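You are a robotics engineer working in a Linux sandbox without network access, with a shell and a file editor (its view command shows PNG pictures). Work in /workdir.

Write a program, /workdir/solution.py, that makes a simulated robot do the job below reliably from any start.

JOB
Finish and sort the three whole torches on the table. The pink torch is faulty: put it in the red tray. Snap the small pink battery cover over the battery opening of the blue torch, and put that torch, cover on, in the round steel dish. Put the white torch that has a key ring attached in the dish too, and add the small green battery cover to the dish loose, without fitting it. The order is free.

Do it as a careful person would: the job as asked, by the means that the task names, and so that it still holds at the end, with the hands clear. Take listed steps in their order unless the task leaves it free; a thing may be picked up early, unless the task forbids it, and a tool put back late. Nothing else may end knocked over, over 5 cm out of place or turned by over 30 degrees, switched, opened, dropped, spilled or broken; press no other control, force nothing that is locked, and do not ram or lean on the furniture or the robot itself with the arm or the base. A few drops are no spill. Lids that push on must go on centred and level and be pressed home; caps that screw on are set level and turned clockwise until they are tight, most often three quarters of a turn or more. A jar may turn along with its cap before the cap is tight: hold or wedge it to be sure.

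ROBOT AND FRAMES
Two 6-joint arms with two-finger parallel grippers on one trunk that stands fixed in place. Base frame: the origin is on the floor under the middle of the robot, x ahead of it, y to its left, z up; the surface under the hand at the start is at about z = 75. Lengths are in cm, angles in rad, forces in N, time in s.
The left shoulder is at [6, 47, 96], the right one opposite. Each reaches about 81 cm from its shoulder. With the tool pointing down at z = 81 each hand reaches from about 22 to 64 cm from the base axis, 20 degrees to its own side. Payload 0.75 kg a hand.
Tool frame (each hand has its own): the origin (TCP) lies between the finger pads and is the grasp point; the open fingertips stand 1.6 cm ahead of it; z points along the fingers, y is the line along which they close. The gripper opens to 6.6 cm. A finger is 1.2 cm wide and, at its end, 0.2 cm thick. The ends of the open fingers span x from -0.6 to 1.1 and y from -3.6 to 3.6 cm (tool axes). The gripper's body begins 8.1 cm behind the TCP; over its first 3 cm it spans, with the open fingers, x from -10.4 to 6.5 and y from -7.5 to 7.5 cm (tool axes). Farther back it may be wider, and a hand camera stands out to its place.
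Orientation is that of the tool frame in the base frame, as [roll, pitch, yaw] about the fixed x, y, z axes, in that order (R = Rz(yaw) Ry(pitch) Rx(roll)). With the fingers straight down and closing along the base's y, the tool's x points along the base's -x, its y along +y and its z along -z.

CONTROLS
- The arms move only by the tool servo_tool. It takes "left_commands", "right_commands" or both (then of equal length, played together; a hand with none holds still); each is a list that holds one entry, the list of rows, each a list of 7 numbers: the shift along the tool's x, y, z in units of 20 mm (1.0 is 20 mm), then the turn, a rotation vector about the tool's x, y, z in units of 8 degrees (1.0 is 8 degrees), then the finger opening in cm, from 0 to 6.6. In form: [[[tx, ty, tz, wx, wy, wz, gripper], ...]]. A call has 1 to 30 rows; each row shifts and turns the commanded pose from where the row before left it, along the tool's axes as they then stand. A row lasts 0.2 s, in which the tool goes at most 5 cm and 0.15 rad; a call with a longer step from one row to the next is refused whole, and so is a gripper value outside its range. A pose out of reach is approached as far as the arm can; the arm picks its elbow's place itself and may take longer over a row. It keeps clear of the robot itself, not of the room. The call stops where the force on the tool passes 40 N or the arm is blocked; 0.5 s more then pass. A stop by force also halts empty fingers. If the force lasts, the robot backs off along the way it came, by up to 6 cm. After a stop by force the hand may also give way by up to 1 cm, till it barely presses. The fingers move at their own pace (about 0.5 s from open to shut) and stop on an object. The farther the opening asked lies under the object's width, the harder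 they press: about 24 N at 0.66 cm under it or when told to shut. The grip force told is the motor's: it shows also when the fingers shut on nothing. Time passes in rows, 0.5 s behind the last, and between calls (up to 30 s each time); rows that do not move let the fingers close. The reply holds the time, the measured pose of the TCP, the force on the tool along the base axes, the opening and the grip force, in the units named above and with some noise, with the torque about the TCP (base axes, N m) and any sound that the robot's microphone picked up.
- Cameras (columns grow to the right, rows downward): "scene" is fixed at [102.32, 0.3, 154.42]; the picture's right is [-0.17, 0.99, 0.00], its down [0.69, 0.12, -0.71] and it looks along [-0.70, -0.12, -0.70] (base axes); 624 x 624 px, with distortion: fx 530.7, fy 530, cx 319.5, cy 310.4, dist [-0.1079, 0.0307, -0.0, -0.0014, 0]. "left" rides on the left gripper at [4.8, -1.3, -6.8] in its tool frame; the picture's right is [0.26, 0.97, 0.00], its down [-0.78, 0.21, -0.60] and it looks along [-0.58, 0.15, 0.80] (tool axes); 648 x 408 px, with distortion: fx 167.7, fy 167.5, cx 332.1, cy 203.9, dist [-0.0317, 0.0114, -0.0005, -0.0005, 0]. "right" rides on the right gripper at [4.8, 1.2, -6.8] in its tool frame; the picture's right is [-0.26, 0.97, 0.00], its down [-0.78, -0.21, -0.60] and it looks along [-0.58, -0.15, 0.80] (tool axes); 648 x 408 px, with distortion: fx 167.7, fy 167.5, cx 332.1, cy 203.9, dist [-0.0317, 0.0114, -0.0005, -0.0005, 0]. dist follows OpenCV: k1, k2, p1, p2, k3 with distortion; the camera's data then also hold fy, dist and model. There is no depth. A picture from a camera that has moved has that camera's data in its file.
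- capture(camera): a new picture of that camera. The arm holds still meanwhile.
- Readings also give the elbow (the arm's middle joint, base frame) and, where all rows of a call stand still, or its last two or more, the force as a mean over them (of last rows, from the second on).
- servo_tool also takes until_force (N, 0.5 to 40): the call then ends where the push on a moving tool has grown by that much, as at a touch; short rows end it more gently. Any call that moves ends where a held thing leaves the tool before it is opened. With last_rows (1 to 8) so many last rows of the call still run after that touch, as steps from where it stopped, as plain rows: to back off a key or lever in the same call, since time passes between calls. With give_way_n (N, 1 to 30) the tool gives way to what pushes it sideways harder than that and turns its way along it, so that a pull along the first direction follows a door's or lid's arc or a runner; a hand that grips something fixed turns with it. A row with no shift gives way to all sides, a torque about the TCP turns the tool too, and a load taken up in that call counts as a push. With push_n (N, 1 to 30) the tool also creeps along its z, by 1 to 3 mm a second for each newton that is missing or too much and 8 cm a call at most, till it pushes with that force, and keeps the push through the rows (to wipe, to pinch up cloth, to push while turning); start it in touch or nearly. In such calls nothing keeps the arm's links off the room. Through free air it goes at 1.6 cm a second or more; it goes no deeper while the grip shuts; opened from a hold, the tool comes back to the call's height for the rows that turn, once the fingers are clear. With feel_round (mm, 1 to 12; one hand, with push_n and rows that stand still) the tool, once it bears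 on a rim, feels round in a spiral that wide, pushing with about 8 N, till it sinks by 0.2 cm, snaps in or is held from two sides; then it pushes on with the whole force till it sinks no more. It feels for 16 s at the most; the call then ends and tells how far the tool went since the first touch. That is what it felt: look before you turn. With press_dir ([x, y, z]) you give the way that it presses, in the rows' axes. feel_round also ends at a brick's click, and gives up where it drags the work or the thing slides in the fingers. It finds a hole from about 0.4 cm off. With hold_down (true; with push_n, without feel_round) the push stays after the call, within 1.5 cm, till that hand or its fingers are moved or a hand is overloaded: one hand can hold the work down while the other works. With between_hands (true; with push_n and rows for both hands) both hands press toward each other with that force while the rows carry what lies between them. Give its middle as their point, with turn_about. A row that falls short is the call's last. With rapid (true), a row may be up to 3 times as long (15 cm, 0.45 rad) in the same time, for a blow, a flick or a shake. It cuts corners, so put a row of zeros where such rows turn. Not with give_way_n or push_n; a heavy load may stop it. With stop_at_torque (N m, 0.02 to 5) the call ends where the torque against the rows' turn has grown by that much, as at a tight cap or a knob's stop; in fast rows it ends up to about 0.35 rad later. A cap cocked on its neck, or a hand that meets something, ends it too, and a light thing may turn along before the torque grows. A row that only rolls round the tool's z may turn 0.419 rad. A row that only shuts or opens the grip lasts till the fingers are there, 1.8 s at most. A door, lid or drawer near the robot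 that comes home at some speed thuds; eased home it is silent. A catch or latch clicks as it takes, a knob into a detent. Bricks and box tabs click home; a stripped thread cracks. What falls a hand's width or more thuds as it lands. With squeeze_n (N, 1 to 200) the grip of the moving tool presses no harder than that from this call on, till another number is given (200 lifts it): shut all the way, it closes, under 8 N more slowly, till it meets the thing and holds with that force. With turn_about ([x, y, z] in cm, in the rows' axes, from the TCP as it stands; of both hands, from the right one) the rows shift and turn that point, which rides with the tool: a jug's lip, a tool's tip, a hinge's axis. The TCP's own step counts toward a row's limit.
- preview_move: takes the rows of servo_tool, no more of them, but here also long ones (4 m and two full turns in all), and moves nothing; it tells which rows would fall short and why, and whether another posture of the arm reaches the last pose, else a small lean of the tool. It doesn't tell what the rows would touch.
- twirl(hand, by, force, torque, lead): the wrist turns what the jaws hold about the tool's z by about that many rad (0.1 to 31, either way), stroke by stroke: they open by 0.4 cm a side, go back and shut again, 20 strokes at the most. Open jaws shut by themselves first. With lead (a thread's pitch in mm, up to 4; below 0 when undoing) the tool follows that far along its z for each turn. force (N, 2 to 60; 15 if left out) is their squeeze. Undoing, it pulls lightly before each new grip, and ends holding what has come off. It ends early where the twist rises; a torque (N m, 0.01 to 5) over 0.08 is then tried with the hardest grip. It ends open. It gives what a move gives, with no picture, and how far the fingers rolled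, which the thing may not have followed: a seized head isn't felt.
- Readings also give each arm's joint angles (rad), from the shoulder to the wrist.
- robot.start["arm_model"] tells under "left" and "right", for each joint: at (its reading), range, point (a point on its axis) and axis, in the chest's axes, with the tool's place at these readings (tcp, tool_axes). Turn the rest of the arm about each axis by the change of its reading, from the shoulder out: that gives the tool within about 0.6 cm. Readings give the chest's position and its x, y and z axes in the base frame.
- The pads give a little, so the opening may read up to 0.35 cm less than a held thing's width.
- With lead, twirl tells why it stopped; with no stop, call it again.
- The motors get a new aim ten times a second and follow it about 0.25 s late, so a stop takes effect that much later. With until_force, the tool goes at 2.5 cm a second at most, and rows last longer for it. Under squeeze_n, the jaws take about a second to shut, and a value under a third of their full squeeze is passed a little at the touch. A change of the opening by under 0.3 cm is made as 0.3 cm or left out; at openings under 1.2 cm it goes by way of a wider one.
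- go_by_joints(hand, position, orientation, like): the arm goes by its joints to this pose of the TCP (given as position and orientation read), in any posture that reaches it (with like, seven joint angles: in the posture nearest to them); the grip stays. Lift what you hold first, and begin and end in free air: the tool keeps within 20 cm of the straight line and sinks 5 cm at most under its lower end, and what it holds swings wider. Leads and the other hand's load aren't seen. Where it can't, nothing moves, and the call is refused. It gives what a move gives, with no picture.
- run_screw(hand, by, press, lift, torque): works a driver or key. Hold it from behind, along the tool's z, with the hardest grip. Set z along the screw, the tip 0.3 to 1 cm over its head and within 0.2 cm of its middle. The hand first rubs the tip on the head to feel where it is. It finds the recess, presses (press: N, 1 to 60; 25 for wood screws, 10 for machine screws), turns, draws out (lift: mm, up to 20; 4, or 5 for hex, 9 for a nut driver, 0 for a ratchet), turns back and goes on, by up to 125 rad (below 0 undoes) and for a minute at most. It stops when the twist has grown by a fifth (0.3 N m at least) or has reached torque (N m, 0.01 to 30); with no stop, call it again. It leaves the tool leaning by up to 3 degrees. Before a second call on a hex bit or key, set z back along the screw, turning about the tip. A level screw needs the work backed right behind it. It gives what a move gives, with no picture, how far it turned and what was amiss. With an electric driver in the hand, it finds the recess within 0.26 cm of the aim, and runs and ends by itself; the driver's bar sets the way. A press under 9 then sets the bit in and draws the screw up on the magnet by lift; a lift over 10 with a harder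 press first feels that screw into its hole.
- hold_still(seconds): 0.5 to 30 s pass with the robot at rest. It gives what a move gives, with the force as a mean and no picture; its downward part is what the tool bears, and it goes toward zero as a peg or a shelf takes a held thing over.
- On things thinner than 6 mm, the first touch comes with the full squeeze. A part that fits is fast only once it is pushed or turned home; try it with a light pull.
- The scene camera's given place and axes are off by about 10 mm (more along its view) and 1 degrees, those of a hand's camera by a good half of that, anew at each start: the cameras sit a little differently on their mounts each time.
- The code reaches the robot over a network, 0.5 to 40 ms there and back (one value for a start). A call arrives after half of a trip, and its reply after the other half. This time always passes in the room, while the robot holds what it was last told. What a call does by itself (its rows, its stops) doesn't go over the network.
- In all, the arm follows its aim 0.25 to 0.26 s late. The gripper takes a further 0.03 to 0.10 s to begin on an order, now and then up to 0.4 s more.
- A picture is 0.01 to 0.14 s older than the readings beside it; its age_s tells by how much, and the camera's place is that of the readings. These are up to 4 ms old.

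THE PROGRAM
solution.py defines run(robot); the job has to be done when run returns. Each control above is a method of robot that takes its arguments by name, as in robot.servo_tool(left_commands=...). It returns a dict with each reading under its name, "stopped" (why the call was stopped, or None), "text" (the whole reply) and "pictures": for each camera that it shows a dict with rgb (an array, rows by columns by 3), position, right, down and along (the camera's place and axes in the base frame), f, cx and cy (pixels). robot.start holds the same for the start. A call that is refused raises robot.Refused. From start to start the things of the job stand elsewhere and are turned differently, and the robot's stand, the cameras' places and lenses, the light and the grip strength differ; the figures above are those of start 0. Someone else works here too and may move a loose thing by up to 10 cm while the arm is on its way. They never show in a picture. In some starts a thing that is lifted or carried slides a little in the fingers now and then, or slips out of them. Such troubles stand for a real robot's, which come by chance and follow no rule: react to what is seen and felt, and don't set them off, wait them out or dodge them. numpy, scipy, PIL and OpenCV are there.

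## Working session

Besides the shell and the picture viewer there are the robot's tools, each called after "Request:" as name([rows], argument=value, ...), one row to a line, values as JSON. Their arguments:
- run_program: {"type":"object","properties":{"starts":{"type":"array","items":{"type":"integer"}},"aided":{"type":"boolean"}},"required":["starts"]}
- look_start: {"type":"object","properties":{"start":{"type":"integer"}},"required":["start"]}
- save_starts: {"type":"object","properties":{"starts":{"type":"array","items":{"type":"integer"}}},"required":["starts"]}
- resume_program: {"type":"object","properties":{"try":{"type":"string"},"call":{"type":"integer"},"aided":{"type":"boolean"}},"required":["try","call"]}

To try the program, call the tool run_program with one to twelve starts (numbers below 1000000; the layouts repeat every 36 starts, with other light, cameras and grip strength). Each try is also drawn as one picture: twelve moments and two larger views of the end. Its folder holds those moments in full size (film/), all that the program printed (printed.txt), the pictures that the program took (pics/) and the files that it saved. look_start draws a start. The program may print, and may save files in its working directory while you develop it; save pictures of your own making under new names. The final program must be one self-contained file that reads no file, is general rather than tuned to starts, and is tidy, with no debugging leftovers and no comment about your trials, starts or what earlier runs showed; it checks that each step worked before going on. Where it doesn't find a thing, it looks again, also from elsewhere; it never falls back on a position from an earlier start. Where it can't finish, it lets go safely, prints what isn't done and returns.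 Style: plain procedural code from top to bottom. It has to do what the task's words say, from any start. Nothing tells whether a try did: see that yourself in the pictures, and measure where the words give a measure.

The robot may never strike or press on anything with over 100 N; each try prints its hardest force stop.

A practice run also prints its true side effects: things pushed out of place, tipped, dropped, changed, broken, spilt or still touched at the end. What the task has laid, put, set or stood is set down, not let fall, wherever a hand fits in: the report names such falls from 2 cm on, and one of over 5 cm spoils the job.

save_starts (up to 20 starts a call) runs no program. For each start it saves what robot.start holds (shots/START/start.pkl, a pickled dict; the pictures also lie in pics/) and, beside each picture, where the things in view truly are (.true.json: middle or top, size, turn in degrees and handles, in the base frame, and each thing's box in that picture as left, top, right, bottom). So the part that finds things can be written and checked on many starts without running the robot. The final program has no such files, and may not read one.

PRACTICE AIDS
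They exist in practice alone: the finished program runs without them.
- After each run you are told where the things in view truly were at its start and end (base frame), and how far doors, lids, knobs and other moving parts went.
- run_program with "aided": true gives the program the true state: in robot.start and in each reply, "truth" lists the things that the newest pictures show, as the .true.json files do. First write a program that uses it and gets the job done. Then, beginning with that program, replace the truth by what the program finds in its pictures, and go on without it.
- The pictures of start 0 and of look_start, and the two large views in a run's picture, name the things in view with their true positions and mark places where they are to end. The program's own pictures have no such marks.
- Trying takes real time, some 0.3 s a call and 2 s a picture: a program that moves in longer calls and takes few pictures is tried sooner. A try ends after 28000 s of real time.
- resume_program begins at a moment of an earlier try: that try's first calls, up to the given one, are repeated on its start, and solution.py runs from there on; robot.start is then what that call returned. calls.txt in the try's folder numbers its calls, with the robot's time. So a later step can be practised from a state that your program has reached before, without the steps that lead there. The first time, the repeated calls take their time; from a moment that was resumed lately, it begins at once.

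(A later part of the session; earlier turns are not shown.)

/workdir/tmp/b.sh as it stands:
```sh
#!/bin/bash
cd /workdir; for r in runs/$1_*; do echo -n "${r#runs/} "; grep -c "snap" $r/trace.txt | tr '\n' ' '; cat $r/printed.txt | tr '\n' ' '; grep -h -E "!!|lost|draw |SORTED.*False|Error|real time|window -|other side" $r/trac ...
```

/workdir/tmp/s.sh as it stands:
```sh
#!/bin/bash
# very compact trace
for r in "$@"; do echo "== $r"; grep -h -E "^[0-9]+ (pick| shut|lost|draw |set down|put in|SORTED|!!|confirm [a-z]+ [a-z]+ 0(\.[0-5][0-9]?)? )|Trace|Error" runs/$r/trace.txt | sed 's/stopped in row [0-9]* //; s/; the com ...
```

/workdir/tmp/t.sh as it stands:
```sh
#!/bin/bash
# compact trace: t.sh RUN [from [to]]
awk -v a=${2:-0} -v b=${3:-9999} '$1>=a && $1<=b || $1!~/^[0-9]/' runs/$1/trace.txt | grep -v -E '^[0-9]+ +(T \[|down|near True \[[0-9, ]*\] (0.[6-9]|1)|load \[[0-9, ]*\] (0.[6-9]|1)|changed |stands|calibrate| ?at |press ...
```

Request:
run_program(starts=[2008,2009,2010,2011,2012,2013,2014,2015,2016,2017,2018,2019])

```text
start 2008: the program ran to its end; ended at 506 s after 259 calls; force stops 0; side effects: none; picture: runs/084_start2008/film.png
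truly, at the start (base frame, cm): torch middle [43.2, 9.6, 76.5], turned -87.0 degrees; red reject tray middle [31.6, 27.9, 76.7], turned 59.0 degrees; covered torch middle [26.6, -12.1, 76.5], turned -134.0 degrees; steel parts dish middle [46.7, -9.3, 76.7], turned -86.0 degrees; battery cover middle [32.8, -23.2, 75.2], turned -170.0 degrees; torch middle [64.9, -27.9, 76.2], turned -69.0 degrees; battery cover middle [35.0, 5.0, 75.2], turned 90.0 degrees; mating upper half middle [57.0, 8.8, 75.7], turned 41.0 degrees; lower shell middle [58.5, 4.9, 75.7], turned 71.0 degrees; light module middle [58.4, -1.1, 75.7], turned -131.0 degrees; light module middle [58.1, -7.0, 75.5], turned -96.0 degrees; mating upper half middle [63.0, 4.3, 75.7], turned -166.0 degrees; light module middle [61.6, -2.7, 75.7], turned -106.0 degrees; mating upper half middle [64.1, 1.3, 75.9], turned 112.0 degrees; mating upper half middle [64.9, 8.5, 75.5], turned 161.0 degrees; light module middle [62.3, -5.5, 75.7], turned 59.0 degrees
truly, at the end (base frame, cm): torch middle [30.1, 25.8, 76.6], turned -38.0 degrees; red reject tray middle [31.6, 27.9, 76.7], turned 59.0 degrees; covered torch middle [50.7, -10.8, 76.6], turned 21.0 degrees; steel parts dish middle [50.2, -8.7, 76.7], turned -84.0 degrees; battery cover middle [50.1, -8.3, 75.6], turned -139.0 degrees; torch middle [48.7, -6.9, 76.6], turned 28.0 degrees; press lever middle [53.9, 46.2, 100.2], turned to -0.0 degrees (shut 0.0, open 100.0); press ram middle [59.0, 42.0, 91.0], slid to -0.0 (shut 0.0, open 5.2); screw jar middle [46.0, 61.0, 78.0], turned 90.0 degrees; battery cover middle [50.5, -12.9, 76.9], turned 21.0 degrees; microfibre cloth middle [29.8, -71.3, 75.3], its own corners [[40.6, -81.5, 75.3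], [40.1, -61.1, 75.3], [19.5, -61.5, 75.3], [20.0, -81.9, 75.4]], 100% lying open; index card middle [51.0, -62.0, 75.1], turned 90.0 degrees; hair tie middle [66.7, -41.2, 81.1], turned 90.0 degrees; tuck box lid middle [67.0, -42.0, 80.4], turned to -0.0 degrees (shut 0.0, open 150.0)
truly, parts that move: press lever turns from 0 (shut) to 100 (open) degrees: -0 at the start, -0 to -0 on the way, -0 at the end; press ram slides from 0 (shut) to 52 (open) mm: -0 at the start, -0 to -0 on the way, -0 at the end; screwdriver direction slider slides from 0 (shut) to 7 (open) mm: 0 at the start, 0 to 0 on the way, 0 at the end; screwdriver run key slides from 0 (shut) to 2 (open) mm: -0 at the start, -0 to -0 on the way, -0 at the end; tuck box lid turns from 0 (shut) to 150 (open) degrees: -0 at the start, -0 to -0 on the way, -0 at the end; torch button slides from 0 (shut) to 1 (open) mm: -0 at the start, -0 to -0 on the way, -0 at the end; module switch slides from 0 (shut) to 0 (open) mm: -0 at the start, -0 to -0 on the way, -0 at the end

start 2009: the program ran to its end; ended at 429 s after 226 calls; force stops 0; side effects: none; picture: runs/084_start2009/film.png
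truly, at the start (base frame, cm): torch middle [40.5, 3.6, 76.5], turned 139.0 degrees; red reject tray middle [31.4, 27.6, 76.7], turned 166.0 degrees; covered torch middle [21.5, -18.1, 76.5], turned 171.0 degrees; steel parts dish middle [47.7, -26.6, 76.7], turned -108.0 degrees; battery cover middle [31.1, -16.9, 75.2], turned 5.0 degrees; torch middle [59.9, -32.9, 76.2], turned -69.0 degrees; hair tie middle [61.7, -46.2, 81.1], turned 90.0 degrees; tuck box lid middle [62.0, -47.0, 80.4], turned to -0.0 degrees (shut 0.0, open 150.0); battery cover middle [30.0, 0.0, 75.2], turned 90.0 degrees; tuck box middle [61.7, -47.0, 77.7], turned 90.0 degrees; tumbler lid middle [73.7, -41.6, 92.5], turned 90.0 degrees; mating upper half middle [52.0, 3.8, 75.7], turned 41.0 degrees; drinking tumbler middle [73.7, -41.6, 83.4], turned 90.0 degrees; lower shell middle [53.5, -0.1, 75.7], turned 71.0 degrees; sponge middle [59.5, -66.0, 76.6]; index card middle [46.0, -67.0, 75.1], turned 90.0 degrees
truly, at the end (base frame, cm): torch middle [33.8, 30.9, 77.0], turned 151.0 degrees; red reject tray middle [31.4, 27.6, 76.7], turned 166.0 degrees; covered torch middle [48.1, -27.2, 76.6], turned 23.0 degrees; steel parts dish middle [47.7, -26.6, 76.7], turned -108.0 degrees; torch middle [46.8, -24.2, 76.9], turned 13.0 degrees; press lever middle [48.9, 41.2, 100.2], turned to -0.0 degrees (shut 0.0, open 100.0); press ram middle [54.0, 37.0, 91.0], slid to -0.0 (shut 0.0, open 5.2); battery cover middle [46.5, -25.9, 76.8], turned 23.0 degrees; screw jar middle [41.0, 56.0, 78.0], turned 90.0 degrees; hair tie middle [61.7, -46.2, 81.1], turned 90.0 degrees; tuck box lid middle [62.0, -47.0, 80.4], turned to -0.0 degrees (shut 0.0, open 150.0); tuck box middle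 [61.7, -47.0, 77.7], turned 90.0 degrees; light module middle [53.1, -12.0, 75.5], turned -96.0 degrees; light module middle [57.0, -15.9, 75.5], turned -80.0 degrees; index card middle [46.0, -67.0, 75.1], turned 90.0 degrees; pliers middle [24.9, 73.8, 75.8], turned 180.0 degrees
truly, parts that move: tuck box lid turns from 0 (shut) to 150 (open) degrees: -0 at the start, -0 to -0 on the way, -0 at the end; press lever turns from 0 (shut) to 100 (open) degrees: -0 at the start, -0 to -0 on the way, -0 at the end; press ram slides from 0 (shut) to 52 (open) mm: -0 at the start, -0 to -0 on the way, -0 at the end; screwdriver direction slider slides from 0 (shut) to 7 (open) mm: 0 at the start, 0 to 0 on the way, 0 at the end; screwdriver run key slides from 0 (shut) to 2 (open) mm: -0 at the start, -0 to -0 on the way, -0 at the end; torch button slides from 0 (shut) to 1 (open) mm: -0 at the start, -0 to -0 on the way, -0 at the end; module switch slides from 0 (shut) to 0 (open) mm: -0 at the start, -0 to -0 on the way, -0 at the end

start 2010: the program ran to its end; ended at 760 s after 345 calls; force stops 0; side effects: none; picture: runs/084_start2010/film.png
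truly, at the start (base frame, cm): torch middle [48.1, 2.4, 76.5], turned -122.0 degrees; red reject tray middle [37.7, 38.4, 76.7], turned 19.0 degrees; covered torch middle [21.6, -3.0, 76.5], turned -102.0 degrees; steel parts dish middle [43.9, -17.5, 76.7], turned 82.0 degrees; battery cover middle [38.6, -31.6, 75.2], turned -164.0 degrees; torch middle [64.9, -22.9, 76.2], turned -69.0 degrees; battery cover middle [35.0, 10.0, 75.2], turned 90.0 degrees; mating upper half middle [57.0, 13.8, 75.7], turned 41.0 degrees; lower shell middle [58.5, 9.9, 75.7], turned 71.0 degrees; light module middle [58.4, 3.9, 75.7], turned -131.0 degrees; light module middle [58.1, -2.0, 75.5], turned -96.0 degrees; hair tie middle [66.7, -36.2, 81.1], turned 90.0 degrees; light module middle [61.6, 2.3, 75.7], turned -106.0 degrees; mating upper half middle [63.0, 9.3, 75.7], turned -166.0 degrees; light module middle [62.3, -0.5, 75.7], turned 59.0 degrees; tuck box lid middle [67.0, -37.0, 80.4], turned to -0.0 degrees (shut 0.0, open 150.0)
truly, at the end (base frame, cm): torch middle [38.0, 36.2, 76.6], turned -7.0 degrees; red reject tray middle [37.7, 38.4, 76.7], turned 19.0 degrees; covered torch middle [45.1, -18.5, 76.9], turned 50.0 degrees; steel parts dish middle [43.9, -17.5, 76.7], turned 82.0 degrees; battery cover middle [43.0, -16.8, 75.6], turned -142.0 degrees; torch middle [42.7, -15.5, 76.9], turned 25.0 degrees; press lever middle [53.9, 51.2, 100.2], turned to -0.0 degrees (shut 0.0, open 100.0); battery cover middle [44.2, -18.6, 78.7], turned 50.0 degrees; press ram middle [59.0, 47.0, 91.0], slid to -0.0 (shut 0.0, open 5.2); microfibre cloth middle [29.8, -66.3, 75.3], its own corners [[40.6, -76.5, 75.3], [40.1, -56.1, 75.3], [19.5, -56.5, 75.3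], [20.0, -76.9, 75.4]], 100% lying open; index card middle [51.0, -57.0, 75.1], turned 90.0 degrees; screw jar middle [46.0, 66.0, 78.0], turned 90.0 degrees; hair tie middle [66.7, -36.2, 81.1], turned 90.0 degrees; mating upper half middle [57.0, 13.8, 75.7], turned 41.0 degrees; tuck box lid middle [67.0, -37.0, 80.4], turned to -0.0 degrees (shut 0.0, open 150.0)
truly, parts that move: tuck box lid turns from 0 (shut) to 150 (open) degrees: -0 at the start, -0 to -0 on the way, -0 at the end; press lever turns from 0 (shut) to 100 (open) degrees: -0 at the start, -0 to -0 on the way, -0 at the end; press ram slides from 0 (shut) to 52 (open) mm: -0 at the start, -0 to -0 on the way, -0 at the end; screwdriver direction slider slides from 0 (shut) to 7 (open) mm: 0 at the start, 0 to 0 on the way, 0 at the end; module switch slides from 0 (shut) to 0 (open) mm: -0 at the start, -0 to -0 on the way, -0 at the end; torch button slides from 0 (shut) to 1 (open) mm: -0 at the start, -0 to -0 on the way, -0 at the end

start 2011: the program ran to its end; ended at 814 s after 311 calls; force stops 0; side effects: none; picture: runs/084_start2011/film.png
truly, at the start (base frame, cm): torch middle [39.9, -5.6, 76.5], turned -86.0 degrees; red reject tray middle [31.5, 15.3, 76.7], turned 7.0 degrees; covered torch middle [20.9, -10.9, 76.5], turned -27.0 degrees; steel parts dish middle [42.7, -30.3, 76.7], turned 155.0 degrees; battery cover middle [26.3, -41.0, 75.2], turned 28.0 degrees; torch middle [59.9, -32.9, 76.2], turned -69.0 degrees; hair tie middle [61.7, -46.2, 81.1], turned 90.0 degrees; tuck box lid middle [62.0, -47.0, 80.4], turned to -0.0 degrees (shut 0.0, open 150.0); battery cover middle [30.0, 0.0, 75.2], turned 90.0 degrees; tuck box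 middle [61.7, -47.0, 77.7], turned 90.0 degrees; tumbler lid middle [73.7, -41.6, 92.5], turned 90.0 degrees; drinking tumbler middle [73.7, -41.6, 83.4], turned 90.0 degrees; sponge middle [59.5, -66.0, 76.6]; index card middle [46.0, -67.0, 75.1], turned 90.0 degrees; mating upper half middle [52.0, 3.8, 75.7], turned 41.0 degrees; lower shell middle [53.5, -0.1, 75.7], turned 71.0 degrees
truly, at the end (base frame, cm): torch middle [33.0, 16.4, 76.6], turned -56.0 degrees; red reject tray middle [31.5, 15.3, 76.7], turned 7.0 degrees; covered torch middle [37.9, -2.1, 78.2], turned -140.0 degrees; steel parts dish middle [42.7, -30.3, 76.7], turned 155.0 degrees; battery cover middle [42.8, -30.3, 75.6], turned 29.0 degrees; torch middle [41.9, -29.0, 76.6], turned 42.0 degrees; press lever middle [48.9, 41.2, 100.2], turned to -0.0 degrees (shut 0.0, open 100.0); press ram middle [54.0, 37.0, 91.0], slid to -0.0 (shut 0.0, open 5.2); screw jar middle [41.0, 56.0, 78.0], turned 90.0 degrees; hair tie middle [61.7, -46.2, 81.1], turned 90.0 degrees; tuck box lid middle [62.0, -47.0, 80.4], turned to -0.0 degrees (shut 0.0, open 150.0); tuck box middle [61.7, -47.0, 77.7], turned 90.0 degrees; index card middle [46.0, -67.0, 75.1], turned 90.0 degrees; light module middle [53.1, -12.0, 75.5], turned -96.0 degrees; light module middle [57.0, -15.9, 75.5], turned -80.0 degrees; battery cover middle [30.0, 0.0, 75.2], turned 90.0 degrees
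truly, parts that move: tuck box lid turns from 0 (shut) to 150 (open) degrees: -0 at the start, -0 to -0 on the way, -0 at the end; press lever turns from 0 (shut) to 100 (open) degrees: -0 at the start, -0 to -0 on the way, -0 at the end; press ram slides from 0 (shut) to 52 (open) mm: -0 at the start, -0 to -0 on the way, -0 at the end; screwdriver direction slider slides from 0 (shut) to 7 (open) mm: 0 at the start, 0 to 0 on the way, 0 at the end; screwdriver run key slides from 0 (shut) to 2 (open) mm: -0 at the start, -0 to -0 on the way, -0 at the end; torch button slides from 0 (shut) to 1 (open) mm: -0 at the start, -0 to -0 on the way, -0 at the end
Not done: the pink cover is not on the blue torch.
Not done: the blue torch is not in the dish.

start 2012: the program ran to its end; ended at 972 s after 467 calls; force stops 0; side effects: none; picture: runs/084_start2012/film.png
truly, at the start (base frame, cm): torch middle [44.4, 4.6, 76.5], turned 70.0 degrees; red reject tray middle [27.5, 3.7, 76.7], turned -174.0 degrees; covered torch middle [24.3, -16.4, 76.5], turned -108.0 degrees; steel parts dish middle [44.3, -20.6, 76.7], turned 179.0 degrees; battery cover middle [30.4, -38.9, 75.2], turned -106.0 degrees; torch middle [64.9, -32.9, 76.2], turned -69.0 degrees; battery cover middle [35.0, 0.0, 75.2], turned 90.0 degrees; hair tie middle [66.7, -46.2, 81.1], turned 90.0 degrees; tuck box lid middle [67.0, -47.0, 80.4], turned to -0.0 degrees (shut 0.0, open 150.0); tuck box middle [66.7, -47.0, 77.7], turned 90.0 degrees; index card middle [51.0, -67.0, 75.1], turned 90.0 degrees; mating upper half middle [57.0, 3.8, 75.7], turned 41.0 degrees; lower shell middle [58.5, -0.1, 75.7], turned 71.0 degrees; tumbler lid middle [78.7, -41.6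, 92.5], turned 90.0 degrees; light module middle [58.4, -6.1, 75.7], turned -131.0 degrees; light module middle [58.1, -12.0, 75.5], turned -96.0 degrees
truly, at the end (base frame, cm): torch middle [25.3, 2.7, 76.6], turned 108.0 degrees; red reject tray middle [27.5, 3.7, 76.7], turned -174.0 degrees; covered torch middle [45.0, -22.4, 76.6], turned 34.0 degrees; steel parts dish middle [44.3, -20.6, 76.7], turned 179.0 degrees; torch middle [43.8, -18.8, 76.6], turned -145.0 degrees; battery cover middle [43.2, -21.4, 76.7], turned 34.0 degrees; torch button middle [42.6, -18.3, 76.5], slid to -0.0 (shut 0.0, open 0.1); hair tie middle [66.7, -46.2, 81.1], turned 90.0 degrees
truly, parts that move: tuck box lid turns from 0 (shut) to 150 (open) degrees: -0 at the start, -0 to -0 on the way, -0 at the end; press lever turns from 0 (shut) to 100 (open) degrees: -0 at the start, -0 to -0 on the way, -0 at the end; press ram slides from 0 (shut) to 52 (open) mm: -0 at the start, -0 to -0 on the way, -0 at the end; screwdriver direction slider slides from 0 (shut) to 7 (open) mm: 0 at the start, 0 to 0 on the way, 0 at the end; screwdriver run key slides from 0 (shut) to 2 (open) mm: -0 at the start, -0 to -0 on the way, -0 at the end; torch button slides from 0 (shut) to 1 (open) mm: -0 at the start, -0 to -0 on the way, -0 at the end

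start 2013: the program ran to its end; ended at 569 s after 309 calls; force stops 0; side effects: none; picture: runs/084_start2013/film.png
truly, at the start (base frame, cm): torch middle [45.5, -4.2, 76.5], turned 47.0 degrees; red reject tray middle [32.0, 24.4, 76.7], turned 54.0 degrees; covered torch middle [25.9, -1.2, 76.5], turned 85.0 degrees; steel parts dish middle [44.3, -20.2, 76.7], turned 112.0 degrees; battery cover middle [27.8, -15.9, 75.2], turned 165.0 degrees; torch middle [59.9, -27.9, 76.2], turned -69.0 degrees; battery cover middle [30.0, 5.0, 75.2], turned 90.0 degrees; mating upper half middle [52.0, 8.8, 75.7], turned 41.0 degrees; lower shell middle [53.5, 4.9, 75.7], turned 71.0 degrees; light module middle [53.4, -1.1, 75.7], turned -131.0 degrees; press lever middle [48.9, 46.2, 100.2], turned to -0.0 degrees (shut 0.0, open 100.0); mating upper half middle [58.0, 4.4, 75.7], turned -166.0 degrees; press ram middle [54.0, 42.0, 91.0], slid to -0.0 (shut 0.0, open 5.2); mating upper half middle [59.9, 8.5, 75.5], turned 161.0 degrees; light module middle [53.1, -7.0, 75.5], turned -96.0 degrees; light module middle [56.6, -2.7, 75.7], turned -106.0 degrees
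truly, at the end (base frame, cm): torch middle [33.1, 26.7, 76.6], turned 145.0 degrees; red reject tray middle [32.0, 24.4, 76.7], turned 54.0 degrees; covered torch middle [45.7, -22.0, 76.6], turned 42.0 degrees; steel parts dish middle [44.3, -20.2, 76.7], turned 112.0 degrees; battery cover middle [43.9, -19.3, 75.6], turned -164.0 degrees; torch middle [43.4, -17.9, 76.9], turned 11.0 degrees; press lever middle [48.9, 46.2, 100.2], turned to -0.0 degrees (shut 0.0, open 100.0); press ram middle [54.0, 42.0, 91.0], slid to -0.0 (shut 0.0, open 5.2); battery cover middle [46.1, -23.9, 77.2], turned 42.0 degrees; hair tie middle [61.7, -41.2, 81.1], turned 90.0 degrees; index card middle [46.0, -62.0, 75.1], turned 90.0 degrees; tuck box lid middle [62.0, -42.0, 80.4], turned to -0.0 degrees (shut 0.0, open 150.0); tuck box middle [61.7, -42.0, 77.7], turned 90.0 degrees; microfibre cloth middle [24.8, -71.3, 75.3], its own corners [[35.7, -81.5, 75.3], [35.2, -61.0, 75.3], [14.6, -61.5, 75.3], [15.1, -81.9, 75.4]], 100% lying open
truly, parts that move: press lever turns from 0 (shut) to 100 (open) degrees: -0 at the start, -0 to -0 on the way, -0 at the end; press ram slides from 0 (shut) to 52 (open) mm: -0 at the start, -0 to -0 on the way, -0 at the end; screwdriver direction slider slides from 0 (shut) to 7 (open) mm: 0 at the start, 0 to 0 on the way, 0 at the end; screwdriver run key slides from 0 (shut) to 2 (open) mm: -0 at the start, -0 to -0 on the way, -0 at the end; tuck box lid turns from 0 (shut) to 150 (open) degrees: -0 at the start, -0 to -0 on the way, -0 at the end; module switch slides from 0 (shut) to 0 (open) mm: -0 at the start, -0 to -0 on the way, -0 at the end; torch button slides from 0 (shut) to 1 (open) mm: -0 at the start, -0 to -0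 on the way, -0 at the end

start 2014: the program ran to its end; ended at 550 s after 278 calls; force stops 0; side effects: none; picture: runs/084_start2014/film.png
truly, at the start (base frame, cm): torch middle [50.2, -2.5, 76.5], turned -87.0 degrees; red reject tray middle [27.2, 15.0, 76.7], turned 179.0 degrees; covered torch middle [29.7, -5.3, 76.5], turned 18.0 degrees; steel parts dish middle [52.4, -18.2, 76.7], turned -110.0 degrees; battery cover middle [35.1, -14.3, 75.2], turned 51.0 degrees; torch middle [69.9, -27.9, 76.2], turned -69.0 degrees; battery cover middle [40.0, 5.0, 75.2], turned 90.0 degrees; light module middle [63.1, -7.0, 75.5], turned -96.0 degrees; light module middle [67.0, -10.9, 75.5], turned -80.0 degrees; hair tie middle [71.7, -41.2, 81.1], turned 90.0 degrees; light module middle [67.3, -5.5, 75.7], turned 59.0 degrees; light module middle [72.7, -15.7, 75.7], turned -17.0 degrees; light module middle [63.4, -1.1, 75.7], turned -131.0 degrees; tuck box lid middle [72.0, -42.0, 80.4], turned to -0.0 degrees (shut 0.0, open 150.0); mating upper half middle [62.0, 8.8, 75.7], turned 41.0 degrees; light module middle [66.6, -2.7, 75.7], turned -106.0 degrees
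truly, at the end (base frame, cm): torch middle [28.7, 16.5, 76.6], turned 125.0 degrees; red reject tray middle [27.2, 15.0, 76.7], turned 179.0 degrees; covered torch middle [52.6, -19.7, 76.6], turned 47.0 degrees; steel parts dish middle [52.4, -18.2, 76.7], turned -110.0 degrees; torch middle [51.4, -15.8, 76.9], turned -133.0 degrees; battery cover middle [50.6, -19.1, 76.7], turned 47.0 degrees; microfibre cloth middle [34.8, -71.3, 75.3], its own corners [[45.6, -81.5, 75.3], [45.1, -61.1, 75.3], [24.5, -61.5, 75.3], [25.0, -81.9, 75.4]], 100% lying open
truly, parts that move: tuck box lid turns from 0 (shut) to 150 (open) degrees: -0 at the start, -0 to -0 on the way, -0 at the end; press lever turns from 0 (shut) to 100 (open) degrees: -0 at the start, -0 to -0 on the way, -0 at the end; screwdriver direction slider slides from 0 (shut) to 7 (open) mm: 0 at the start, 0 to 0 on the way, 0 at the end; press ram slides from 0 (shut) to 52 (open) mm: -0 at the start, -0 to -0 on the way, -0 at the end; torch button slides from 0 (shut) to 1 (open) mm: -0 at the start, -0 to -0 on the way, -0 at the end

start 2015: the program ran to its end; ended at 537 s after 284 calls; force stops 0; side effects: none; picture: runs/084_start2015/film.png
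truly, at the start (base frame, cm): torch middle [42.5, 1.6, 76.5], turned -162.0 degrees; red reject tray middle [30.7, 25.7, 76.7], turned 105.0 degrees; covered torch middle [27.1, 3.1, 76.5], turned 49.0 degrees; steel parts dish middle [46.5, -21.5, 76.7], turned 113.0 degrees; battery cover middle [29.8, -32.1, 75.2], turned 134.0 degrees; torch middle [64.9, -22.9, 76.2], turned -69.0 degrees; battery cover middle [35.0, 10.0, 75.2], turned 90.0 degrees; hair tie middle [66.7, -36.2, 81.1], turned 90.0 degrees; mating upper half middle [57.0, 13.8, 75.7], turned 41.0 degrees; lower shell middle [58.5, 9.9, 75.7], turned 71.0 degrees; light module middle [58.1, -1.9, 75.5], turned -96.0 degrees; light module middle [58.4, 3.9, 75.7], turned -131.0 degrees; tuck box lid middle [67.0, -37.0, 80.4], turned to -0.0 degrees (shut 0.0, open 150.0); light module middle [62.0, -5.9, 75.5], turned -80.0 degrees
truly, at the end (base frame, cm): torch middle [32.0, 26.8, 76.6], turned -55.0 degrees; red reject tray middle [30.7, 25.7, 76.7], turned 105.0 degrees; covered torch middle [47.8, -22.1, 76.7], turned 26.0 degrees; steel parts dish middle [46.5, -21.5, 76.7], turned 113.0 degrees; battery cover middle [45.9, -21.6, 75.6], turned 32.0 degrees; torch middle [45.8, -19.7, 76.7], turned 16.0 degrees; press lever middle [53.9, 51.2, 100.2], turned to -0.0 degrees (shut 0.0, open 100.0); press ram middle [59.0, 47.0, 91.0], slid to -0.0 (shut 0.0, open 5.2); battery cover middle [46.4, -21.2, 78.0], turned 28.0 degrees; microfibre cloth middle [29.8, -66.3, 75.3], its own corners [[40.7, -76.5, 75.3], [40.2, -56.0, 75.3], [19.6, -56.5, 75.3], [20.1, -76.9, 75.4]], 100% lying open; index card middle [51.0, -57.0, 75.1], turned 90.0 degrees; screw jar middle [46.0, 66.0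, 78.0], turned 90.0 degrees; hair tie middle [66.7, -36.2, 81.1], turned 90.0 degrees; tuck box lid middle [67.0, -37.0, 80.4], turned to -0.0 degrees (shut 0.0, open 150.0)
truly, parts that move: tuck box lid turns from 0 (shut) to 150 (open) degrees: -0 at the start, -0 to -0 on the way, -0 at the end; press lever turns from 0 (shut) to 100 (open) degrees: -0 at the start, -0 to -0 on the way, -0 at the end; press ram slides from 0 (shut) to 52 (open) mm: -0 at the start, -0 to -0 on the way, -0 at the end; screwdriver direction slider slides from 0 (shut) to 7 (open) mm: 0 at the start, 0 to 0 on the way, 0 at the end; torch button slides from 0 (shut) to 1 (open) mm: -0 at the start, -0 to -0 on the way, -0 at the end

start 2016: the program ran to its end; ended at 563 s after 286 calls; force stops 1, the hardest at 40 N; side effects: none; picture: runs/084_start2016/film.png
truly, at the start (base frame, cm): torch middle [47.0, 13.6, 76.5], turned 27.0 degrees; red reject tray middle [25.6, 23.2, 76.7], turned 152.0 degrees; covered torch middle [24.8, 6.5, 76.5], turned -31.0 degrees; steel parts dish middle [41.7, -13.1, 76.7], turned -73.0 degrees; battery cover middle [21.7, -24.2, 75.2], turned 134.0 degrees; torch middle [64.9, -22.9, 76.2], turned -69.0 degrees; battery cover middle [35.0, 10.0, 75.2], turned 90.0 degrees; index card middle [51.0, -57.0, 75.1], turned 90.0 degrees; hair tie middle [66.7, -36.2, 81.1], turned 90.0 degrees; tuck box lid middle [67.0, -37.0, 80.4], turned to -0.0 degrees (shut 0.0, open 150.0); sponge middle [64.5, -56.0, 76.6]; tuck box middle [66.7, -37.0, 77.7], turned 90.0 degrees; tumbler lid middle [78.7, -31.6, 92.5], turned 90.0 degrees; mating upper half middle [57.0, 13.8, 75.7], turned 41.0 degrees; ink pad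 middle [54.0, -72.0, 75.8], turned 90.0 degrees; lower shell middle [58.5, 9.9, 75.7], turned 71.0 degrees
truly, at the end (base frame, cm): torch middle [24.3, 22.2, 76.6], turned 123.0 degrees; red reject tray middle [25.6, 23.2, 76.7], turned 152.0 degrees; covered torch middle [43.6, -14.2, 76.9], turned 54.0 degrees; steel parts dish middle [41.7, -13.1, 76.7], turned -74.0 degrees; battery cover middle [39.3, -11.9, 75.6], turned 54.0 degrees; torch middle [41.7, -12.0, 76.6], turned 51.0 degrees; press lever middle [53.9, 51.2, 100.2], turned to -0.0 degrees (shut 0.0, open 100.0); press ram middle [59.0, 47.0, 91.0], slid to -0.0 (shut 0.0, open 5.2); battery cover middle [43.5, -15.1, 78.7], turned 52.0 degrees; microfibre cloth middle [29.8, -66.3, 75.3], its own corners [[40.6, -76.5, 75.3], [40.1, -56.1, 75.3], [19.5, -56.5, 75.3], [20.0, -76.9, 75.4]], 100% lying open; index card middle [51.0, -57.0, 75.1], turned 90.0 degrees; hair tie middle [66.7, -36.2, 81.1], turned 90.0 degrees; tuck box lid middle [67.0, -37.0, 80.4], turned to -0.0 degrees (shut 0.0, open 150.0)
truly, parts that move: tuck box lid turns from 0 (shut) to 150 (open) degrees: -0 at the start, -0 to -0 on the way, -0 at the end; press lever turns from 0 (shut) to 100 (open) degrees: -0 at the start, -0 to -0 on the way, -0 at the end; press ram slides from 0 (shut) to 52 (open) mm: -0 at the start, -0 to -0 on the way, -0 at the end; screwdriver direction slider slides from 0 (shut) to 7 (open) mm: 0 at the start, 0 to 0 on the way, 0 at the end; torch button slides from 0 (shut) to 1 (open) mm: -0 at the start, -0 to -0 on the way, -0 at the end

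start 2017: the program ran to its end; ended at 487 s after 256 calls; force stops 0; side effects: none; picture: runs/084_start2017/film.png
truly, at the start (base frame, cm): torch middle [44.3, -4.1, 76.5], turned 104.0 degrees; red reject tray middle [36.6, 19.6, 76.7], turned -25.0 degrees; covered torch middle [26.1, -21.1, 76.5], turned 177.0 degrees; steel parts dish middle [44.5, -27.9, 76.7], turned 110.0 degrees; battery cover middle [33.1, -21.7, 75.2], turned 172.0 degrees; torch middle [64.9, -32.9, 76.2], turned -69.0 degrees; battery cover middle [35.0, 0.0, 75.2], turned 90.0 degrees; mating upper half middle [57.0, 3.8, 75.7], turned 41.0 degrees; hair tie middle [66.7, -46.2, 81.1], turned 90.0 degrees; lower shell middle [58.5, -0.1, 75.7], turned 71.0 degrees; tuck box lid middle [67.0, -47.0, 80.4], turned to -0.0 degrees (shut 0.0, open 150.0); light module middle [58.4, -6.1, 75.7], turned -131.0 degrees; light module middle [62.0, -15.9, 75.5], turned -80.0 degrees; light module middle [58.1, -12.0, 75.5], turned -96.0 degrees; tuck box middle [66.7, -47.0, 77.7], turned 90.0 degrees; light module middle [67.7, -20.7, 75.7], turned -17.0 degrees
truly, at the end (base frame, cm): torch middle [34.6, 18.9, 76.6], turned 119.0 degrees; red reject tray middle [36.6, 19.6, 76.7], turned -25.0 degrees; covered torch middle [45.1, -28.9, 76.6], turned -156.0 degrees; steel parts dish middle [44.5, -27.9, 76.7], turned 110.0 degrees; battery cover middle [42.4, -28.5, 75.6], turned -164.0 degrees; torch middle [43.7, -25.5, 76.7], turned 8.0 degrees; press lever middle [53.9, 41.2, 100.2], turned to -0.0 degrees (shut 0.0, open 100.0); battery cover middle [45.2, -26.9, 77.1], turned -155.0 degrees; press ram middle [59.0, 37.0, 91.0], slid to -0.0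 (shut 0.0, open 5.2); screw jar middle [46.0, 56.0, 78.0], turned 90.0 degrees; hair tie middle [66.7, -46.2, 81.1], turned 90.0 degrees; pliers middle [29.9, 73.8, 75.8], turned 180.0 degrees
truly, parts that move: tuck box lid turns from 0 (shut) to 150 (open) degrees: -0 at the start, -0 to -0 on the way, -0 at the end; press lever turns from 0 (shut) to 100 (open) degrees: -0 at the start, -0 to -0 on the way, -0 at the end; press ram slides from 0 (shut) to 52 (open) mm: -0 at the start, -0 to -0 on the way, -0 at the end; screwdriver run key slides from 0 (shut) to 2 (open) mm: -0 at the start, -0 to -0 on the way, -0 at the end; torch button slides from 0 (shut) to 1 (open) mm: -0 at the start, -0 to -0 on the way, -0 at the end

start 2018: the program ran to its end; ended at 1089 s after 568 calls; force stops 0; side effects: none; picture: runs/084_start2018/film.png
truly, at the start (base frame, cm): torch middle [41.8, 1.5, 76.5], turned -125.0 degrees; red reject tray middle [33.0, 27.9, 76.7], turned 164.0 degrees; covered torch middle [32.5, 1.1, 76.5], turned 34.0 degrees; steel parts dish middle [49.8, -17.5, 76.7], turned 13.0 degrees; battery cover middle [37.1, -26.3, 75.2], turned -37.0 degrees; torch middle [64.9, -22.9, 76.2], turned -69.0 degrees; battery cover middle [35.0, 10.0, 75.2], turned 90.0 degrees; mating upper half middle [57.0, 13.8, 75.7], turned 41.0 degrees; lower shell middle [58.5, 9.9, 75.7], turned 71.0 degrees; light module middle [58.4, 3.9, 75.7], turned -131.0 degrees; light module middle [58.1, -2.0, 75.5], turned -96.0 degrees; light module middle [61.6, 2.3, 75.7], turned -106.0 degrees; mating upper half middle [63.0, 9.3, 75.7], turned -166.0 degrees; light module middle [62.3, -0.5, 75.7], turned 59.0 degrees; mating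 upper half middle [64.1, 6.3, 75.9], turned 112.0 degrees; mating upper half middle [64.9, 13.5, 75.5], turned 161.0 degrees
truly, at the end (base frame, cm): torch middle [34.8, 28.9, 76.6], turned -56.0 degrees; red reject tray middle [33.0, 27.9, 76.7], turned 164.0 degrees; covered torch middle [51.3, -19.0, 76.8], turned 37.0 degrees; steel parts dish middle [49.8, -17.5, 76.7], turned 13.0 degrees; torch middle [48.9, -16.3, 76.8], turned 17.0 degrees; press lever middle [53.9, 51.2, 100.2], turned to -0.0 degrees (shut 0.0, open 100.0); press ram middle [59.0, 47.0, 91.0], slid to -0.0 (shut 0.0, open 5.2); battery cover middle [49.5, -18.2, 77.6], turned 37.0 degrees; microfibre cloth middle [29.8, -66.3, 75.3], its own corners [[40.6, -76.5, 75.3], [40.1, -56.1, 75.3], [19.5, -56.5, 75.3], [20.0, -76.9, 75.4]], 100% lying open; index card middle [51.0, -57.0, 75.1], turned 90.0 degrees; screw jar middle [46.0, 66.0, 78.0], turned 90.0 degrees; hair tie middle [66.7, -36.2, 81.1], turned 90.0 degrees
truly, parts that move: press lever turns from 0 (shut) to 100 (open) degrees: -0 at the start, -0 to -0 on the way, -0 at the end; press ram slides from 0 (shut) to 52 (open) mm: -0 at the start, -0 to -0 on the way, -0 at the end; screwdriver direction slider slides from 0 (shut) to 7 (open) mm: 0 at the start, 0 to 0 on the way, 0 at the end; tuck box lid turns from 0 (shut) to 150 (open) degrees: -0 at the start, -0 to -0 on the way, -0 at the end; module switch slides from 0 (shut) to 0 (open) mm: -0 at the start, -0 to -0 on the way, -0 at the end; torch button slides from 0 (shut) to 1 (open) mm: -0 at the start, -0 to -0 on the way, -0 at the end

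start 2019: the program ran to its end; ended at 509 s after 261 calls; force stops 0; side effects: dish was pushed out of place; picture: runs/084_start2019/film.png
truly, at the start (base frame, cm): torch middle [53.2, 15.4, 76.5], turned -9.0 degrees; red reject tray middle [38.5, 29.1, 76.7], turned 147.0 degrees; covered torch middle [27.9, 3.1, 76.5], turned 164.0 degrees; steel parts dish middle [50.3, -14.0, 76.7], turned -81.0 degrees; battery cover middle [43.9, -30.7, 75.2], turned 20.0 degrees; torch middle [69.9, -27.9, 76.2], turned -69.0 degrees; battery cover middle [40.0, 5.0, 75.2], turned 90.0 degrees
truly, at the end (base frame, cm): torch middle [38.3, 26.9, 76.6], turned -4.0 degrees; red reject tray middle [38.5, 29.1, 76.7], turned 147.0 degrees; covered torch middle [46.4, -9.5, 76.8], turned 65.0 degrees; steel parts dish middle [45.1, -8.5, 76.7], turned -113.0 degrees; battery cover middle [45.3, -8.6, 75.6], turned 5.0 degrees; torch middle [44.0, -7.1, 76.7], turned 46.0 degrees; press lever middle [58.9, 46.2, 100.2], turned to -0.0 degrees (shut 0.0, open 100.0); press ram middle [64.0, 42.0, 91.0], slid to -0.0 (shut 0.0, open 5.2); battery cover middle [45.2, -9.8, 78.5], turned 65.0 degrees; microfibre cloth middle [34.8, -71.3, 75.3], its own corners [[45.6, -81.5, 75.3], [45.1, -61.1, 75.3], [24.5, -61.5, 75.3], [25.0, -81.9, 75.4]], 100% lying open; index card middle [56.0, -62.0, 75.1], turned 90.0 degrees
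truly, parts that move: press lever turns from 0 (shut) to 100 (open) degrees: -0 at the start, -0 to -0 on the way, -0 at the end; press ram slides from 0 (shut) to 52 (open) mm: -0 at the start, -0 to -0 on the way, -0 at the end; screwdriver direction slider slides from 0 (shut) to 7 (open) mm: 0 at the start, 0 to 0 on the way, 0 at the end; tuck box lid turns from 0 (shut) to 150 (open) degrees: -0 at the start, -0 to -0 on the way, -0 at the end; torch button slides from 0 (shut) to 1 (open) mm: -0 at the start, -0 to -0 on the way, -0 at the end
```

```bash
cd /workdir; tmp/b.sh 084 | cut -c1-400; W=300 tmp/s.sh 084_start2011 084_start2019 084_start2016 084_start2018 084_start2012
```

```text
084_start2008 1 259 |
084_start2009 1 226 |
084_start2010 1 64 SORTED green cover False False|148 !! drop|148 lost blue torch 0.0|276 SORTED blue torch False False|282 SORTED blue torch False False|315 SORTED blue torch False False|345 |
084_start2011 0 Not done: the pink cover is not on the blue torch. Not done: the blue torch is not in the dish. 65 SORTED green cover False False|207 SORTED blue torch False False|220 SORTED blue torch False False|233 SORTED blue torch False False|246 SORTED blue torch False False|259 SORTED blue torch False False|272 SORTED blue torch False False|285 SORTED blue torch False False|298 SORTED blue 
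084_start2012 1 110 draw left 11.1 3.6 |194 !! drop|195 lost pink cover 0.0|219 SORTED blue torch False False|219 draw right 2.3 5.5 |232 draw right 2.3 5.1 |254  other side |268 !! drop|268 lost pink cover 0.0|421 !! drop|421 lost pink cover 0.0|467 |
084_start2013 1 239 !! drop|239 lost pink cover 0.0|309 |
084_start2014 1 278 |
084_start2015 1 239 !! drop|239 lost pink cover 0.6|284 |
084_start2016 1 52 draw right 2.3 6.3 |62 !! (right hand): the force on the tool passed its limit at 40 N (th|286 |
084_start2017 1 256 |
084_start2018 1 270 !! drop|270 lost pink cover 0.0|294 SORTED blue torch False False|370 !! drop|370 lost pink cover 0.0|391 SORTED blue torch False False|400  other side |568 |
084_start2019 1 261 |
== 084_start2011
31 left pink-torch (180,30,8,2.35) shut 2.46 PUT => True True
58 right green-cover (180,-12,0,-0.2) => False False
67 right green-cover (180,0,0,-0.2) shut 1.17 PUT => True True
94 right white-torch (0,0,8,2.4) shut 2.46 PUT => True True
121 left pink-cover (0,0,0,-0.2)
135 right blue-torch (0,-15,0,2.475) shut 2.43 SET
181 right blue-torch (0,24,0,-1.1) shut 2.98 SET => False False
210 right pink-cover (0,0,0,-0.2) => False False
223 right pink-cover (0,0,0,-0.2) => False False
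236 right pink-cover (0,0,0,-0.2) => False False
249 right pink-cover (0,0,0,-0.2) => False False
262 right pink-cover (0,0,0,-0.2) => False False
275 right pink-cover (0,0,0,-0.2) => False False
288 right pink-cover (0,0,0,-0.2) => False False
301 right pink-cover (0,0,0,-0.2) => False False

== 084_start2019
30 left pink-torch (0,15,0,2.475) shut 2.44 PUT => True True
58 right green-cover (180,0,0,-0.2) shut 1.17 PUT => True True
86 right white-torch (0,15,26,2.475) shut 2.46 PUT PUT => True True
118 left pink-cover (0,-12,0,-0.2)
130 right blue-torch (0,24,0,-1.1) shut 2.15 SET
155 right blue-torch (0,40,0,-1.1) shut 2.16
179 left pink-cover (180,-24,0,-0.2) shut 1.2 [242 !! heard: snap] PUT => True True

== 084_start2016
30 left pink-torch (0,15,0,2.475) shut 2.48 PUT => True True
 [52 draw right 2.3 6.3 <[ 21.95 -24.49 76.98] [180. 0. 180.]> [1. 0. 0.]] [62 !! (right hand): the force on the tool passed its limit at 40 N]
68 right green-cover (180,24,0,-0.2) shut 1.16 PUT => True True
96 right white-torch (0,0,21,2.4) shut 2.45 PUT => True True
123 left pink-cover (0,0,0,-0.2)
132 left blue-torch (180,0,0,2.2) shut 2.45 SET
159 right blue-torch (0,24,0,-1.1) shut 2.18 SET
184 right blue-torch (0,40,0,-1.1) shut 2.14
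208 left pink-cover (180,-24,0,-0.2) shut 1.16 [268 !! heard: snap] PUT => True True

== 084_start2018
30 left pink-torch (180,15,8,2.2750000000000004) shut 2.41 PUT => True True
55 right green-cover (0,0,0,-0.2) shut 1.2 PUT => True True
83 right white-torch (0,0,21,2.4) shut 2.46 PUT => True True
111 left pink-cover (0,0,0,-0.2)
119 left blue-torch (0,0,0,2.4) shut 2.44 SET
148 right blue-torch (0,24,0,-1.1) shut 2.16 SET
173 right blue-torch (0,40,0,-1.1) shut 2.16
199 left pink-cover (180,-24,0,-0.2) shut 1.15 [270 !! (left hand): the held thing left the tool] [270 lost pink cover 0.0] SET => False False
 [296 confirm pink cover 0 [18, 244] None]
301 right pink-cover (180,0,0,-0.2)
309 right pink-cover (180,0,0,-0.2) shut 1.15 SET
333 right blue-torch (0,40,0,-1.1) shut 2.16
359 left pink-cover (180,-24,0,-0.2) shut 1.09 [370 !! (left hand): the held thing left the tool] [370 lost pink cover 0.0] SET => False False
394 right pink-cover (180,0,0,-0.2)
403 right pink-cover (180,0,0,-0.2) shut 1.15 SET
429 left pink-cover (180,-40,0,0.6) shut 1.15 SET
455 left pink-cover (0,0,0,-0.2)
467 right blue-torch (0,40,0,-1.1) shut 2.16
490 left pink-cover (180,-24,0,-0.2) shut 1.15 [550 !! heard: snap] PUT => True True

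== 084_start2012
30 left pink-torch (0,-15,0,2.475) shut 2.44 PUT => True True
57 right green-cover (0,0,0,-0.2) shut 1.16 PUT => True True
85 right white-torch (0,15,15,2.475) shut 2.44 PUT => True True
 [110 draw left 11.1 3.6 <[35.38 0.03 76.98] [-180. 0. -177.]> [1. 0.05 0. ]]
128 left pink-cover (0,-12,0,-0.2)
140 right blue-torch (0,24,0,-1.1) shut 2.15 SET
160 right blue-torch (0,40,0,-1.1) shut 2.18
181 left pink-cover (180,-24,0,-0.2) shut 1.16 [194 !! (left hand): the held thing left the tool] [195 lost pink cover 0.0] SET => False False
 [219 draw right 2.3 5.5 <[ 22.68 -25.54 76.98] [180. 0. 180.]> [1. 0. 0.]] [232 draw right 2.3 5.1 <[ 23.09 -15.85 76.98] [180. 0. 180.]> [1. 0. 0.]]
249 right pink-cover (180,0,0,-0.2)
258 right pink-cover (180,-40,0,0.6) shut 1.16 SET [268 !! (right hand): the held thing left the tool] [268 lost pink cover 0.0]
276 left pink-cover (180,12,0,-0.2)
285 left pink-cover (180,12,0,-0.2) shut 1.12 SET [311 confirm blue torch 0.19 [177] <[ 32.27 -10.29 78.14] [-149. 88. 180.]>]
317 right blue-torch (0,0,0,2.4) shut 2.44 SET
340 right blue-torch (0,24,0,-1.1) shut 3.0 SET
363 right blue-torch (0,40,0,-1.1) shut 2.18
387 left pink-cover (180,-24,0,-0.2) shut 1.16 [421 !! (left hand): the held thing left the tool] [421 lost pink cover 0.0] [448 !! heard: snap] PUT => True True
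```

```bash
cd /workdir; echo 2011; W=170 tmp/t.sh 084_start2011 128 235; echo 2019; grep -E "^(8[4-9]|9[0-9]|10[0-9]|11[0-8]) " runs/084_start2019/trace.txt | cut -c1-190; echo 2016; grep -E "^(5[2-9]|6[0-6]) " runs/084_start2016/trace.txt | cut -c1-220
```

```text
2011
128 reach pink cover 0.8 0.4
128 reach blue torch 100.0 0.5
133 confirm blue torch 0.82 [206] <[ 21.3  -10.78  76.52] [  0.   7. -27.]>
135 confirm blue torch 0.84 [142] <[ 21.28 -10.79  76.5 ] [  0.   7. -27.]>
135 pick right blue torch (0, -15, 0, 2.475) 2.6
143  shut 2.43 2.6 [-0.03  0.   -0.07  0.   -0.2   0.  ]
143 set down blue torch <[34.  -8.  76.5] [  0.   7. 120.]>
160   sight blue torch 0.66 <[35.28 -6.85 76.2 ] [ 98.   0. 156.]>
177   sight blue torch 0.81 <[35.13 -7.01 76.2 ] [ 97.  -0. 144.]>
178 reach blue torch 0.8 0.4
181 confirm blue torch 0.78 [267] <[35.15 -6.98 76.2 ] [ 98.  -0. 146.]>
181 pick right blue torch (0, 24, 0, -1.1) 3.27
189  shut 2.98 3.27 [ 0.07 -0.   -0.01  0.    0.1  -0.  ]
189 set down blue torch <[38.   -2.   78.15] [165.  90.   0.]>
192  load [0, 73] 0.39 [ 0.14 -0.05 -0.   -0.    0.4   1.6 ]
196  load [0, 0] 0.39 [ 0.09  0.09 -0.03 -0.    0.3   1.4 ]
204 confirm blue torch 0.85 [8, 246] <[38.36 -2.02 78.22] [  17.   89. -120.]>
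204 reach blue torch 100.0 100.0
204 reach blue torch 100.0 100.0
204 reach blue torch 100.0 100.0
204 reach blue torch 100.0 100.0
204 reach blue torch 100.0 100.0
204 reach blue torch 100.0 100.0
204 reach blue torch 100.0 100.0
204 reach blue torch 100.0 100.0
204 reach blue torch 100.0 100.0
204 reach blue torch 100.0 100.0
204 reach blue torch 100.0 100.0
204 reach blue torch 100.0 100.0
204 reach blue torch 100.0 100.0
204 reach blue torch 100.0 100.0
204 reach blue torch 100.0 100.0
204 reach blue torch 100.0 100.0
207   sight blue torch 0.86 <[38.24 -2.1  78.15] [  -7.   89. -143.]>
207 SORTED blue torch False False
207 reach pink cover 0.4 0.4
210 confirm pink cover 0.94 [192] <[30.43  0.1  75.  ] [-0. -0. 90.]>
210 pick right pink cover (0, 0, 0, -0.2) 1.27
216  hollow 0.009
217 reach pink cover 0.8 0.4
217 reach blue torch 100.0 100.0
217 reach blue torch 100.0 100.0
217 reach blue torch 100.0 100.0
217 reach blue torch 100.0 100.0
217 reach blue torch 100.0 100.0
217 reach blue torch 100.0 100.0
217 reach blue torch 100.0 100.0
217 reach blue torch 100.0 100.0
217 reach blue torch 100.0 100.0
217 reach blue torch 100.0 100.0
217 reach blue torch 100.0 100.0
217 reach blue torch 100.0 100.0
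217 reach blue torch 100.0 100.0
217 reach blue torch 100.0 100.0
217 reach blue torch 100.0 100.0
217 reach blue torch 100.0 100.0
217 reach blue torch 100.0 100.0
217 reach blue torch 100.0 100.0
217 reach blue torch 100.0 100.0
217 reach blue torch 100.0 100.0
217 reach blue torch 100.0 100.0
217 reach blue torch 100.0 100.0
217 reach blue torch 100.0 100.0
217 reach blue torch 100.0 100.0
220   sight blue torch 0.86 <[38.24 -2.11 78.15] [  -4.   89. -140.]>
220 SORTED blue torch False False
220 reach pink cover 0.4 0.4
223 confirm pink cover 0.94 [188] <[30.43  0.1  75.  ] [-0. -0. 90.]>
223 pick right pink cover (0, 0, 0, -0.2) 1.27
229  hollow 0.002
230 reach pink cover 0.8 0.4
230 reach blue torch 100.0 100.0
230 reach blue torch 100.0 100.0
230 reach blue torch 100.0 100.0
230 reach blue torch 100.0 100.0
230 reach blue torch 100.0 100.0
230 reach blue torch 100.0 100.0
230 reach blue torch 100.0 100.0
230 reach blue torch 100.0 100.0
230 reach blue torch 100.0 100.0
230 reach blue torch 100.0 100.0
230 reach blue torch 100.0 100.0
230 reach blue torch 100.0 100.0
230 reach blue torch 100.0 100.0
230 reach blue torch 100.0 100.0
230 reach blue torch 100.0 100.0
230 reach blue torch 100.0 100.0
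230 reach blue torch 100.0 100.0
230 reach blue torch 100.0 100.0
230 reach blue torch 100.0 100.0
230 reach blue torch 100.0 100.0
230 reach blue torch 100.0 100.0
230 reach blue torch 100.0 100.0
230 reach blue torch 100.0 100.0
230 reach blue torch 100.0 100.0
233   sight blue torch 0.86 <[38.23 -2.11 78.15] [  -2.   89. -138.]>
233 SORTED blue torch False False
233 reach pink cover 0.4 0.4
2019
86 confirm white torch 0.87 [151] <[ 70.36 -28.39  76.19] [-97.  -1. -67.]>
86 pick right white torch (0, 15, 26, 2.475) 2.74
89  near True [144] 0.88 <[ 70.35 -28.39  76.2 ] [-97.  -1. -68.]>
91  near True [89, 89] 0.78 <[ 70.35 -28.41  76.18] [-97.  -0. -67.]>
93  at [-0.06 -0.05 -0.03 -0.1   0.1  -0.1 ] [17.7  6.5  1.2]
94  shut 2.46 2.74 [ 0.03  0.    0.   -0.    0.1   0.  ]
94 put in white torch <[ 50.93 -11.52  78.95] [-175.  -25.   25.]>
96   stands dish 0.05 [0.01 0.05]
97   stands dish 0.19 [0.53 1.14]
99   sight dish 0.82 <[45.55 -8.78 75.  ] [-2.  1.  9.]>
99 put in white torch <[46.11 -6.38 78.17] [-153.  -13.   38.]>
102   stands dish 0.48 [ 0.05 -0.07]
105  down 2.7 [-0.09 -0.08 -0.02 -0.2   0.3   0.1 ] [ 6.5  4.  -0.3] 2.44
106  down 2.1 [ 0.02  0.02  0.06 -0.    0.    0.1 ] [-2.4 -2.1 -0.2] 2.44
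107  down 1.5 [ 0.06  0.01  0.17  0.   -0.3   0.1 ] [-6.1 -3.8 -0.3] 2.44
108  down 1.0 [ 0.01 -0.04  0.04  0.1  -0.   -0.  ] [-6.5 -3.8 -0.4] 2.44
109  down 0.5 [-0.06 -0.03 -0.19 -0.1   0.3  -0.1 ] [-9.3 -5.4  0.1] 2.44
110  down 0 [-0.1  -0.07 -0.19 -0.3   0.3   0.2 ] [-3.8 -1.9 -0.2] 2.44
115   changed dish 98.6
115   sight dish 0.8 <[45.54 -8.76 75.  ] [ -2.  -0. -12.]>
115   changed tray 0.0
115   changed pink torch 0.0
115   sight white torch 0.59 <[44.29 -8.27 76.2 ] [-97.  -0.  50.]> 0.55 [ 70.01 -54.46]
115   changed white torch 31.0
115   changed white torch 0.0
115   changed blue torch 0.0
115   changed pink cover 0.0
115   changed green cover 10.0
115   sight green cover
115   changed dish 98.6
115 SORTED white torch True True
115 reach pink cover 0.3 0.3
118 confirm pink cover 0.95 [181] <[40.51  4.7  75.  ] [ 0. -0. 89.]>
118 pick left pink cover (0, -12, 0, -0.2) 1.27
2016
52   changed dish 0.0
52   changed tray 49.8
52   sight tray 0.82 <[25.69 23.05 75.01] [  1.  -1. 152.]>
52   sight pink torch 0.86 <[24.09 21.72 76.2 ] [-98.   0. 126.]>
52   changed pink torch 29.2
52   changed white torch 0.0
52   changed blue torch 0.0
52   changed pink cover 0.0
52   changed green cover 0.0
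52   changed tray 49.8
52 SORTED pink torch True True
52 reach green cover 11.1 11.1
52 draw right 2.3 6.3 <[ 21.95 -24.49  76.98] [180.   0. 180.]> [1. 0. 0.]
62 !! stopped in row 9 (right hand): the force on the tool passed its limit at 40 N (the readings are from after the stop); the commanded pose is now the measured one
62  drawn [ 1.72  0.17 -0.06  0.3  -0.    0.5 ] [4.6 4.3 7.2]
65   sight green cover 0.9 <[ 23.28 -24.3   75.  ] [  0.   0. -45.]>
65 reach green cover 1.4 1.4
```

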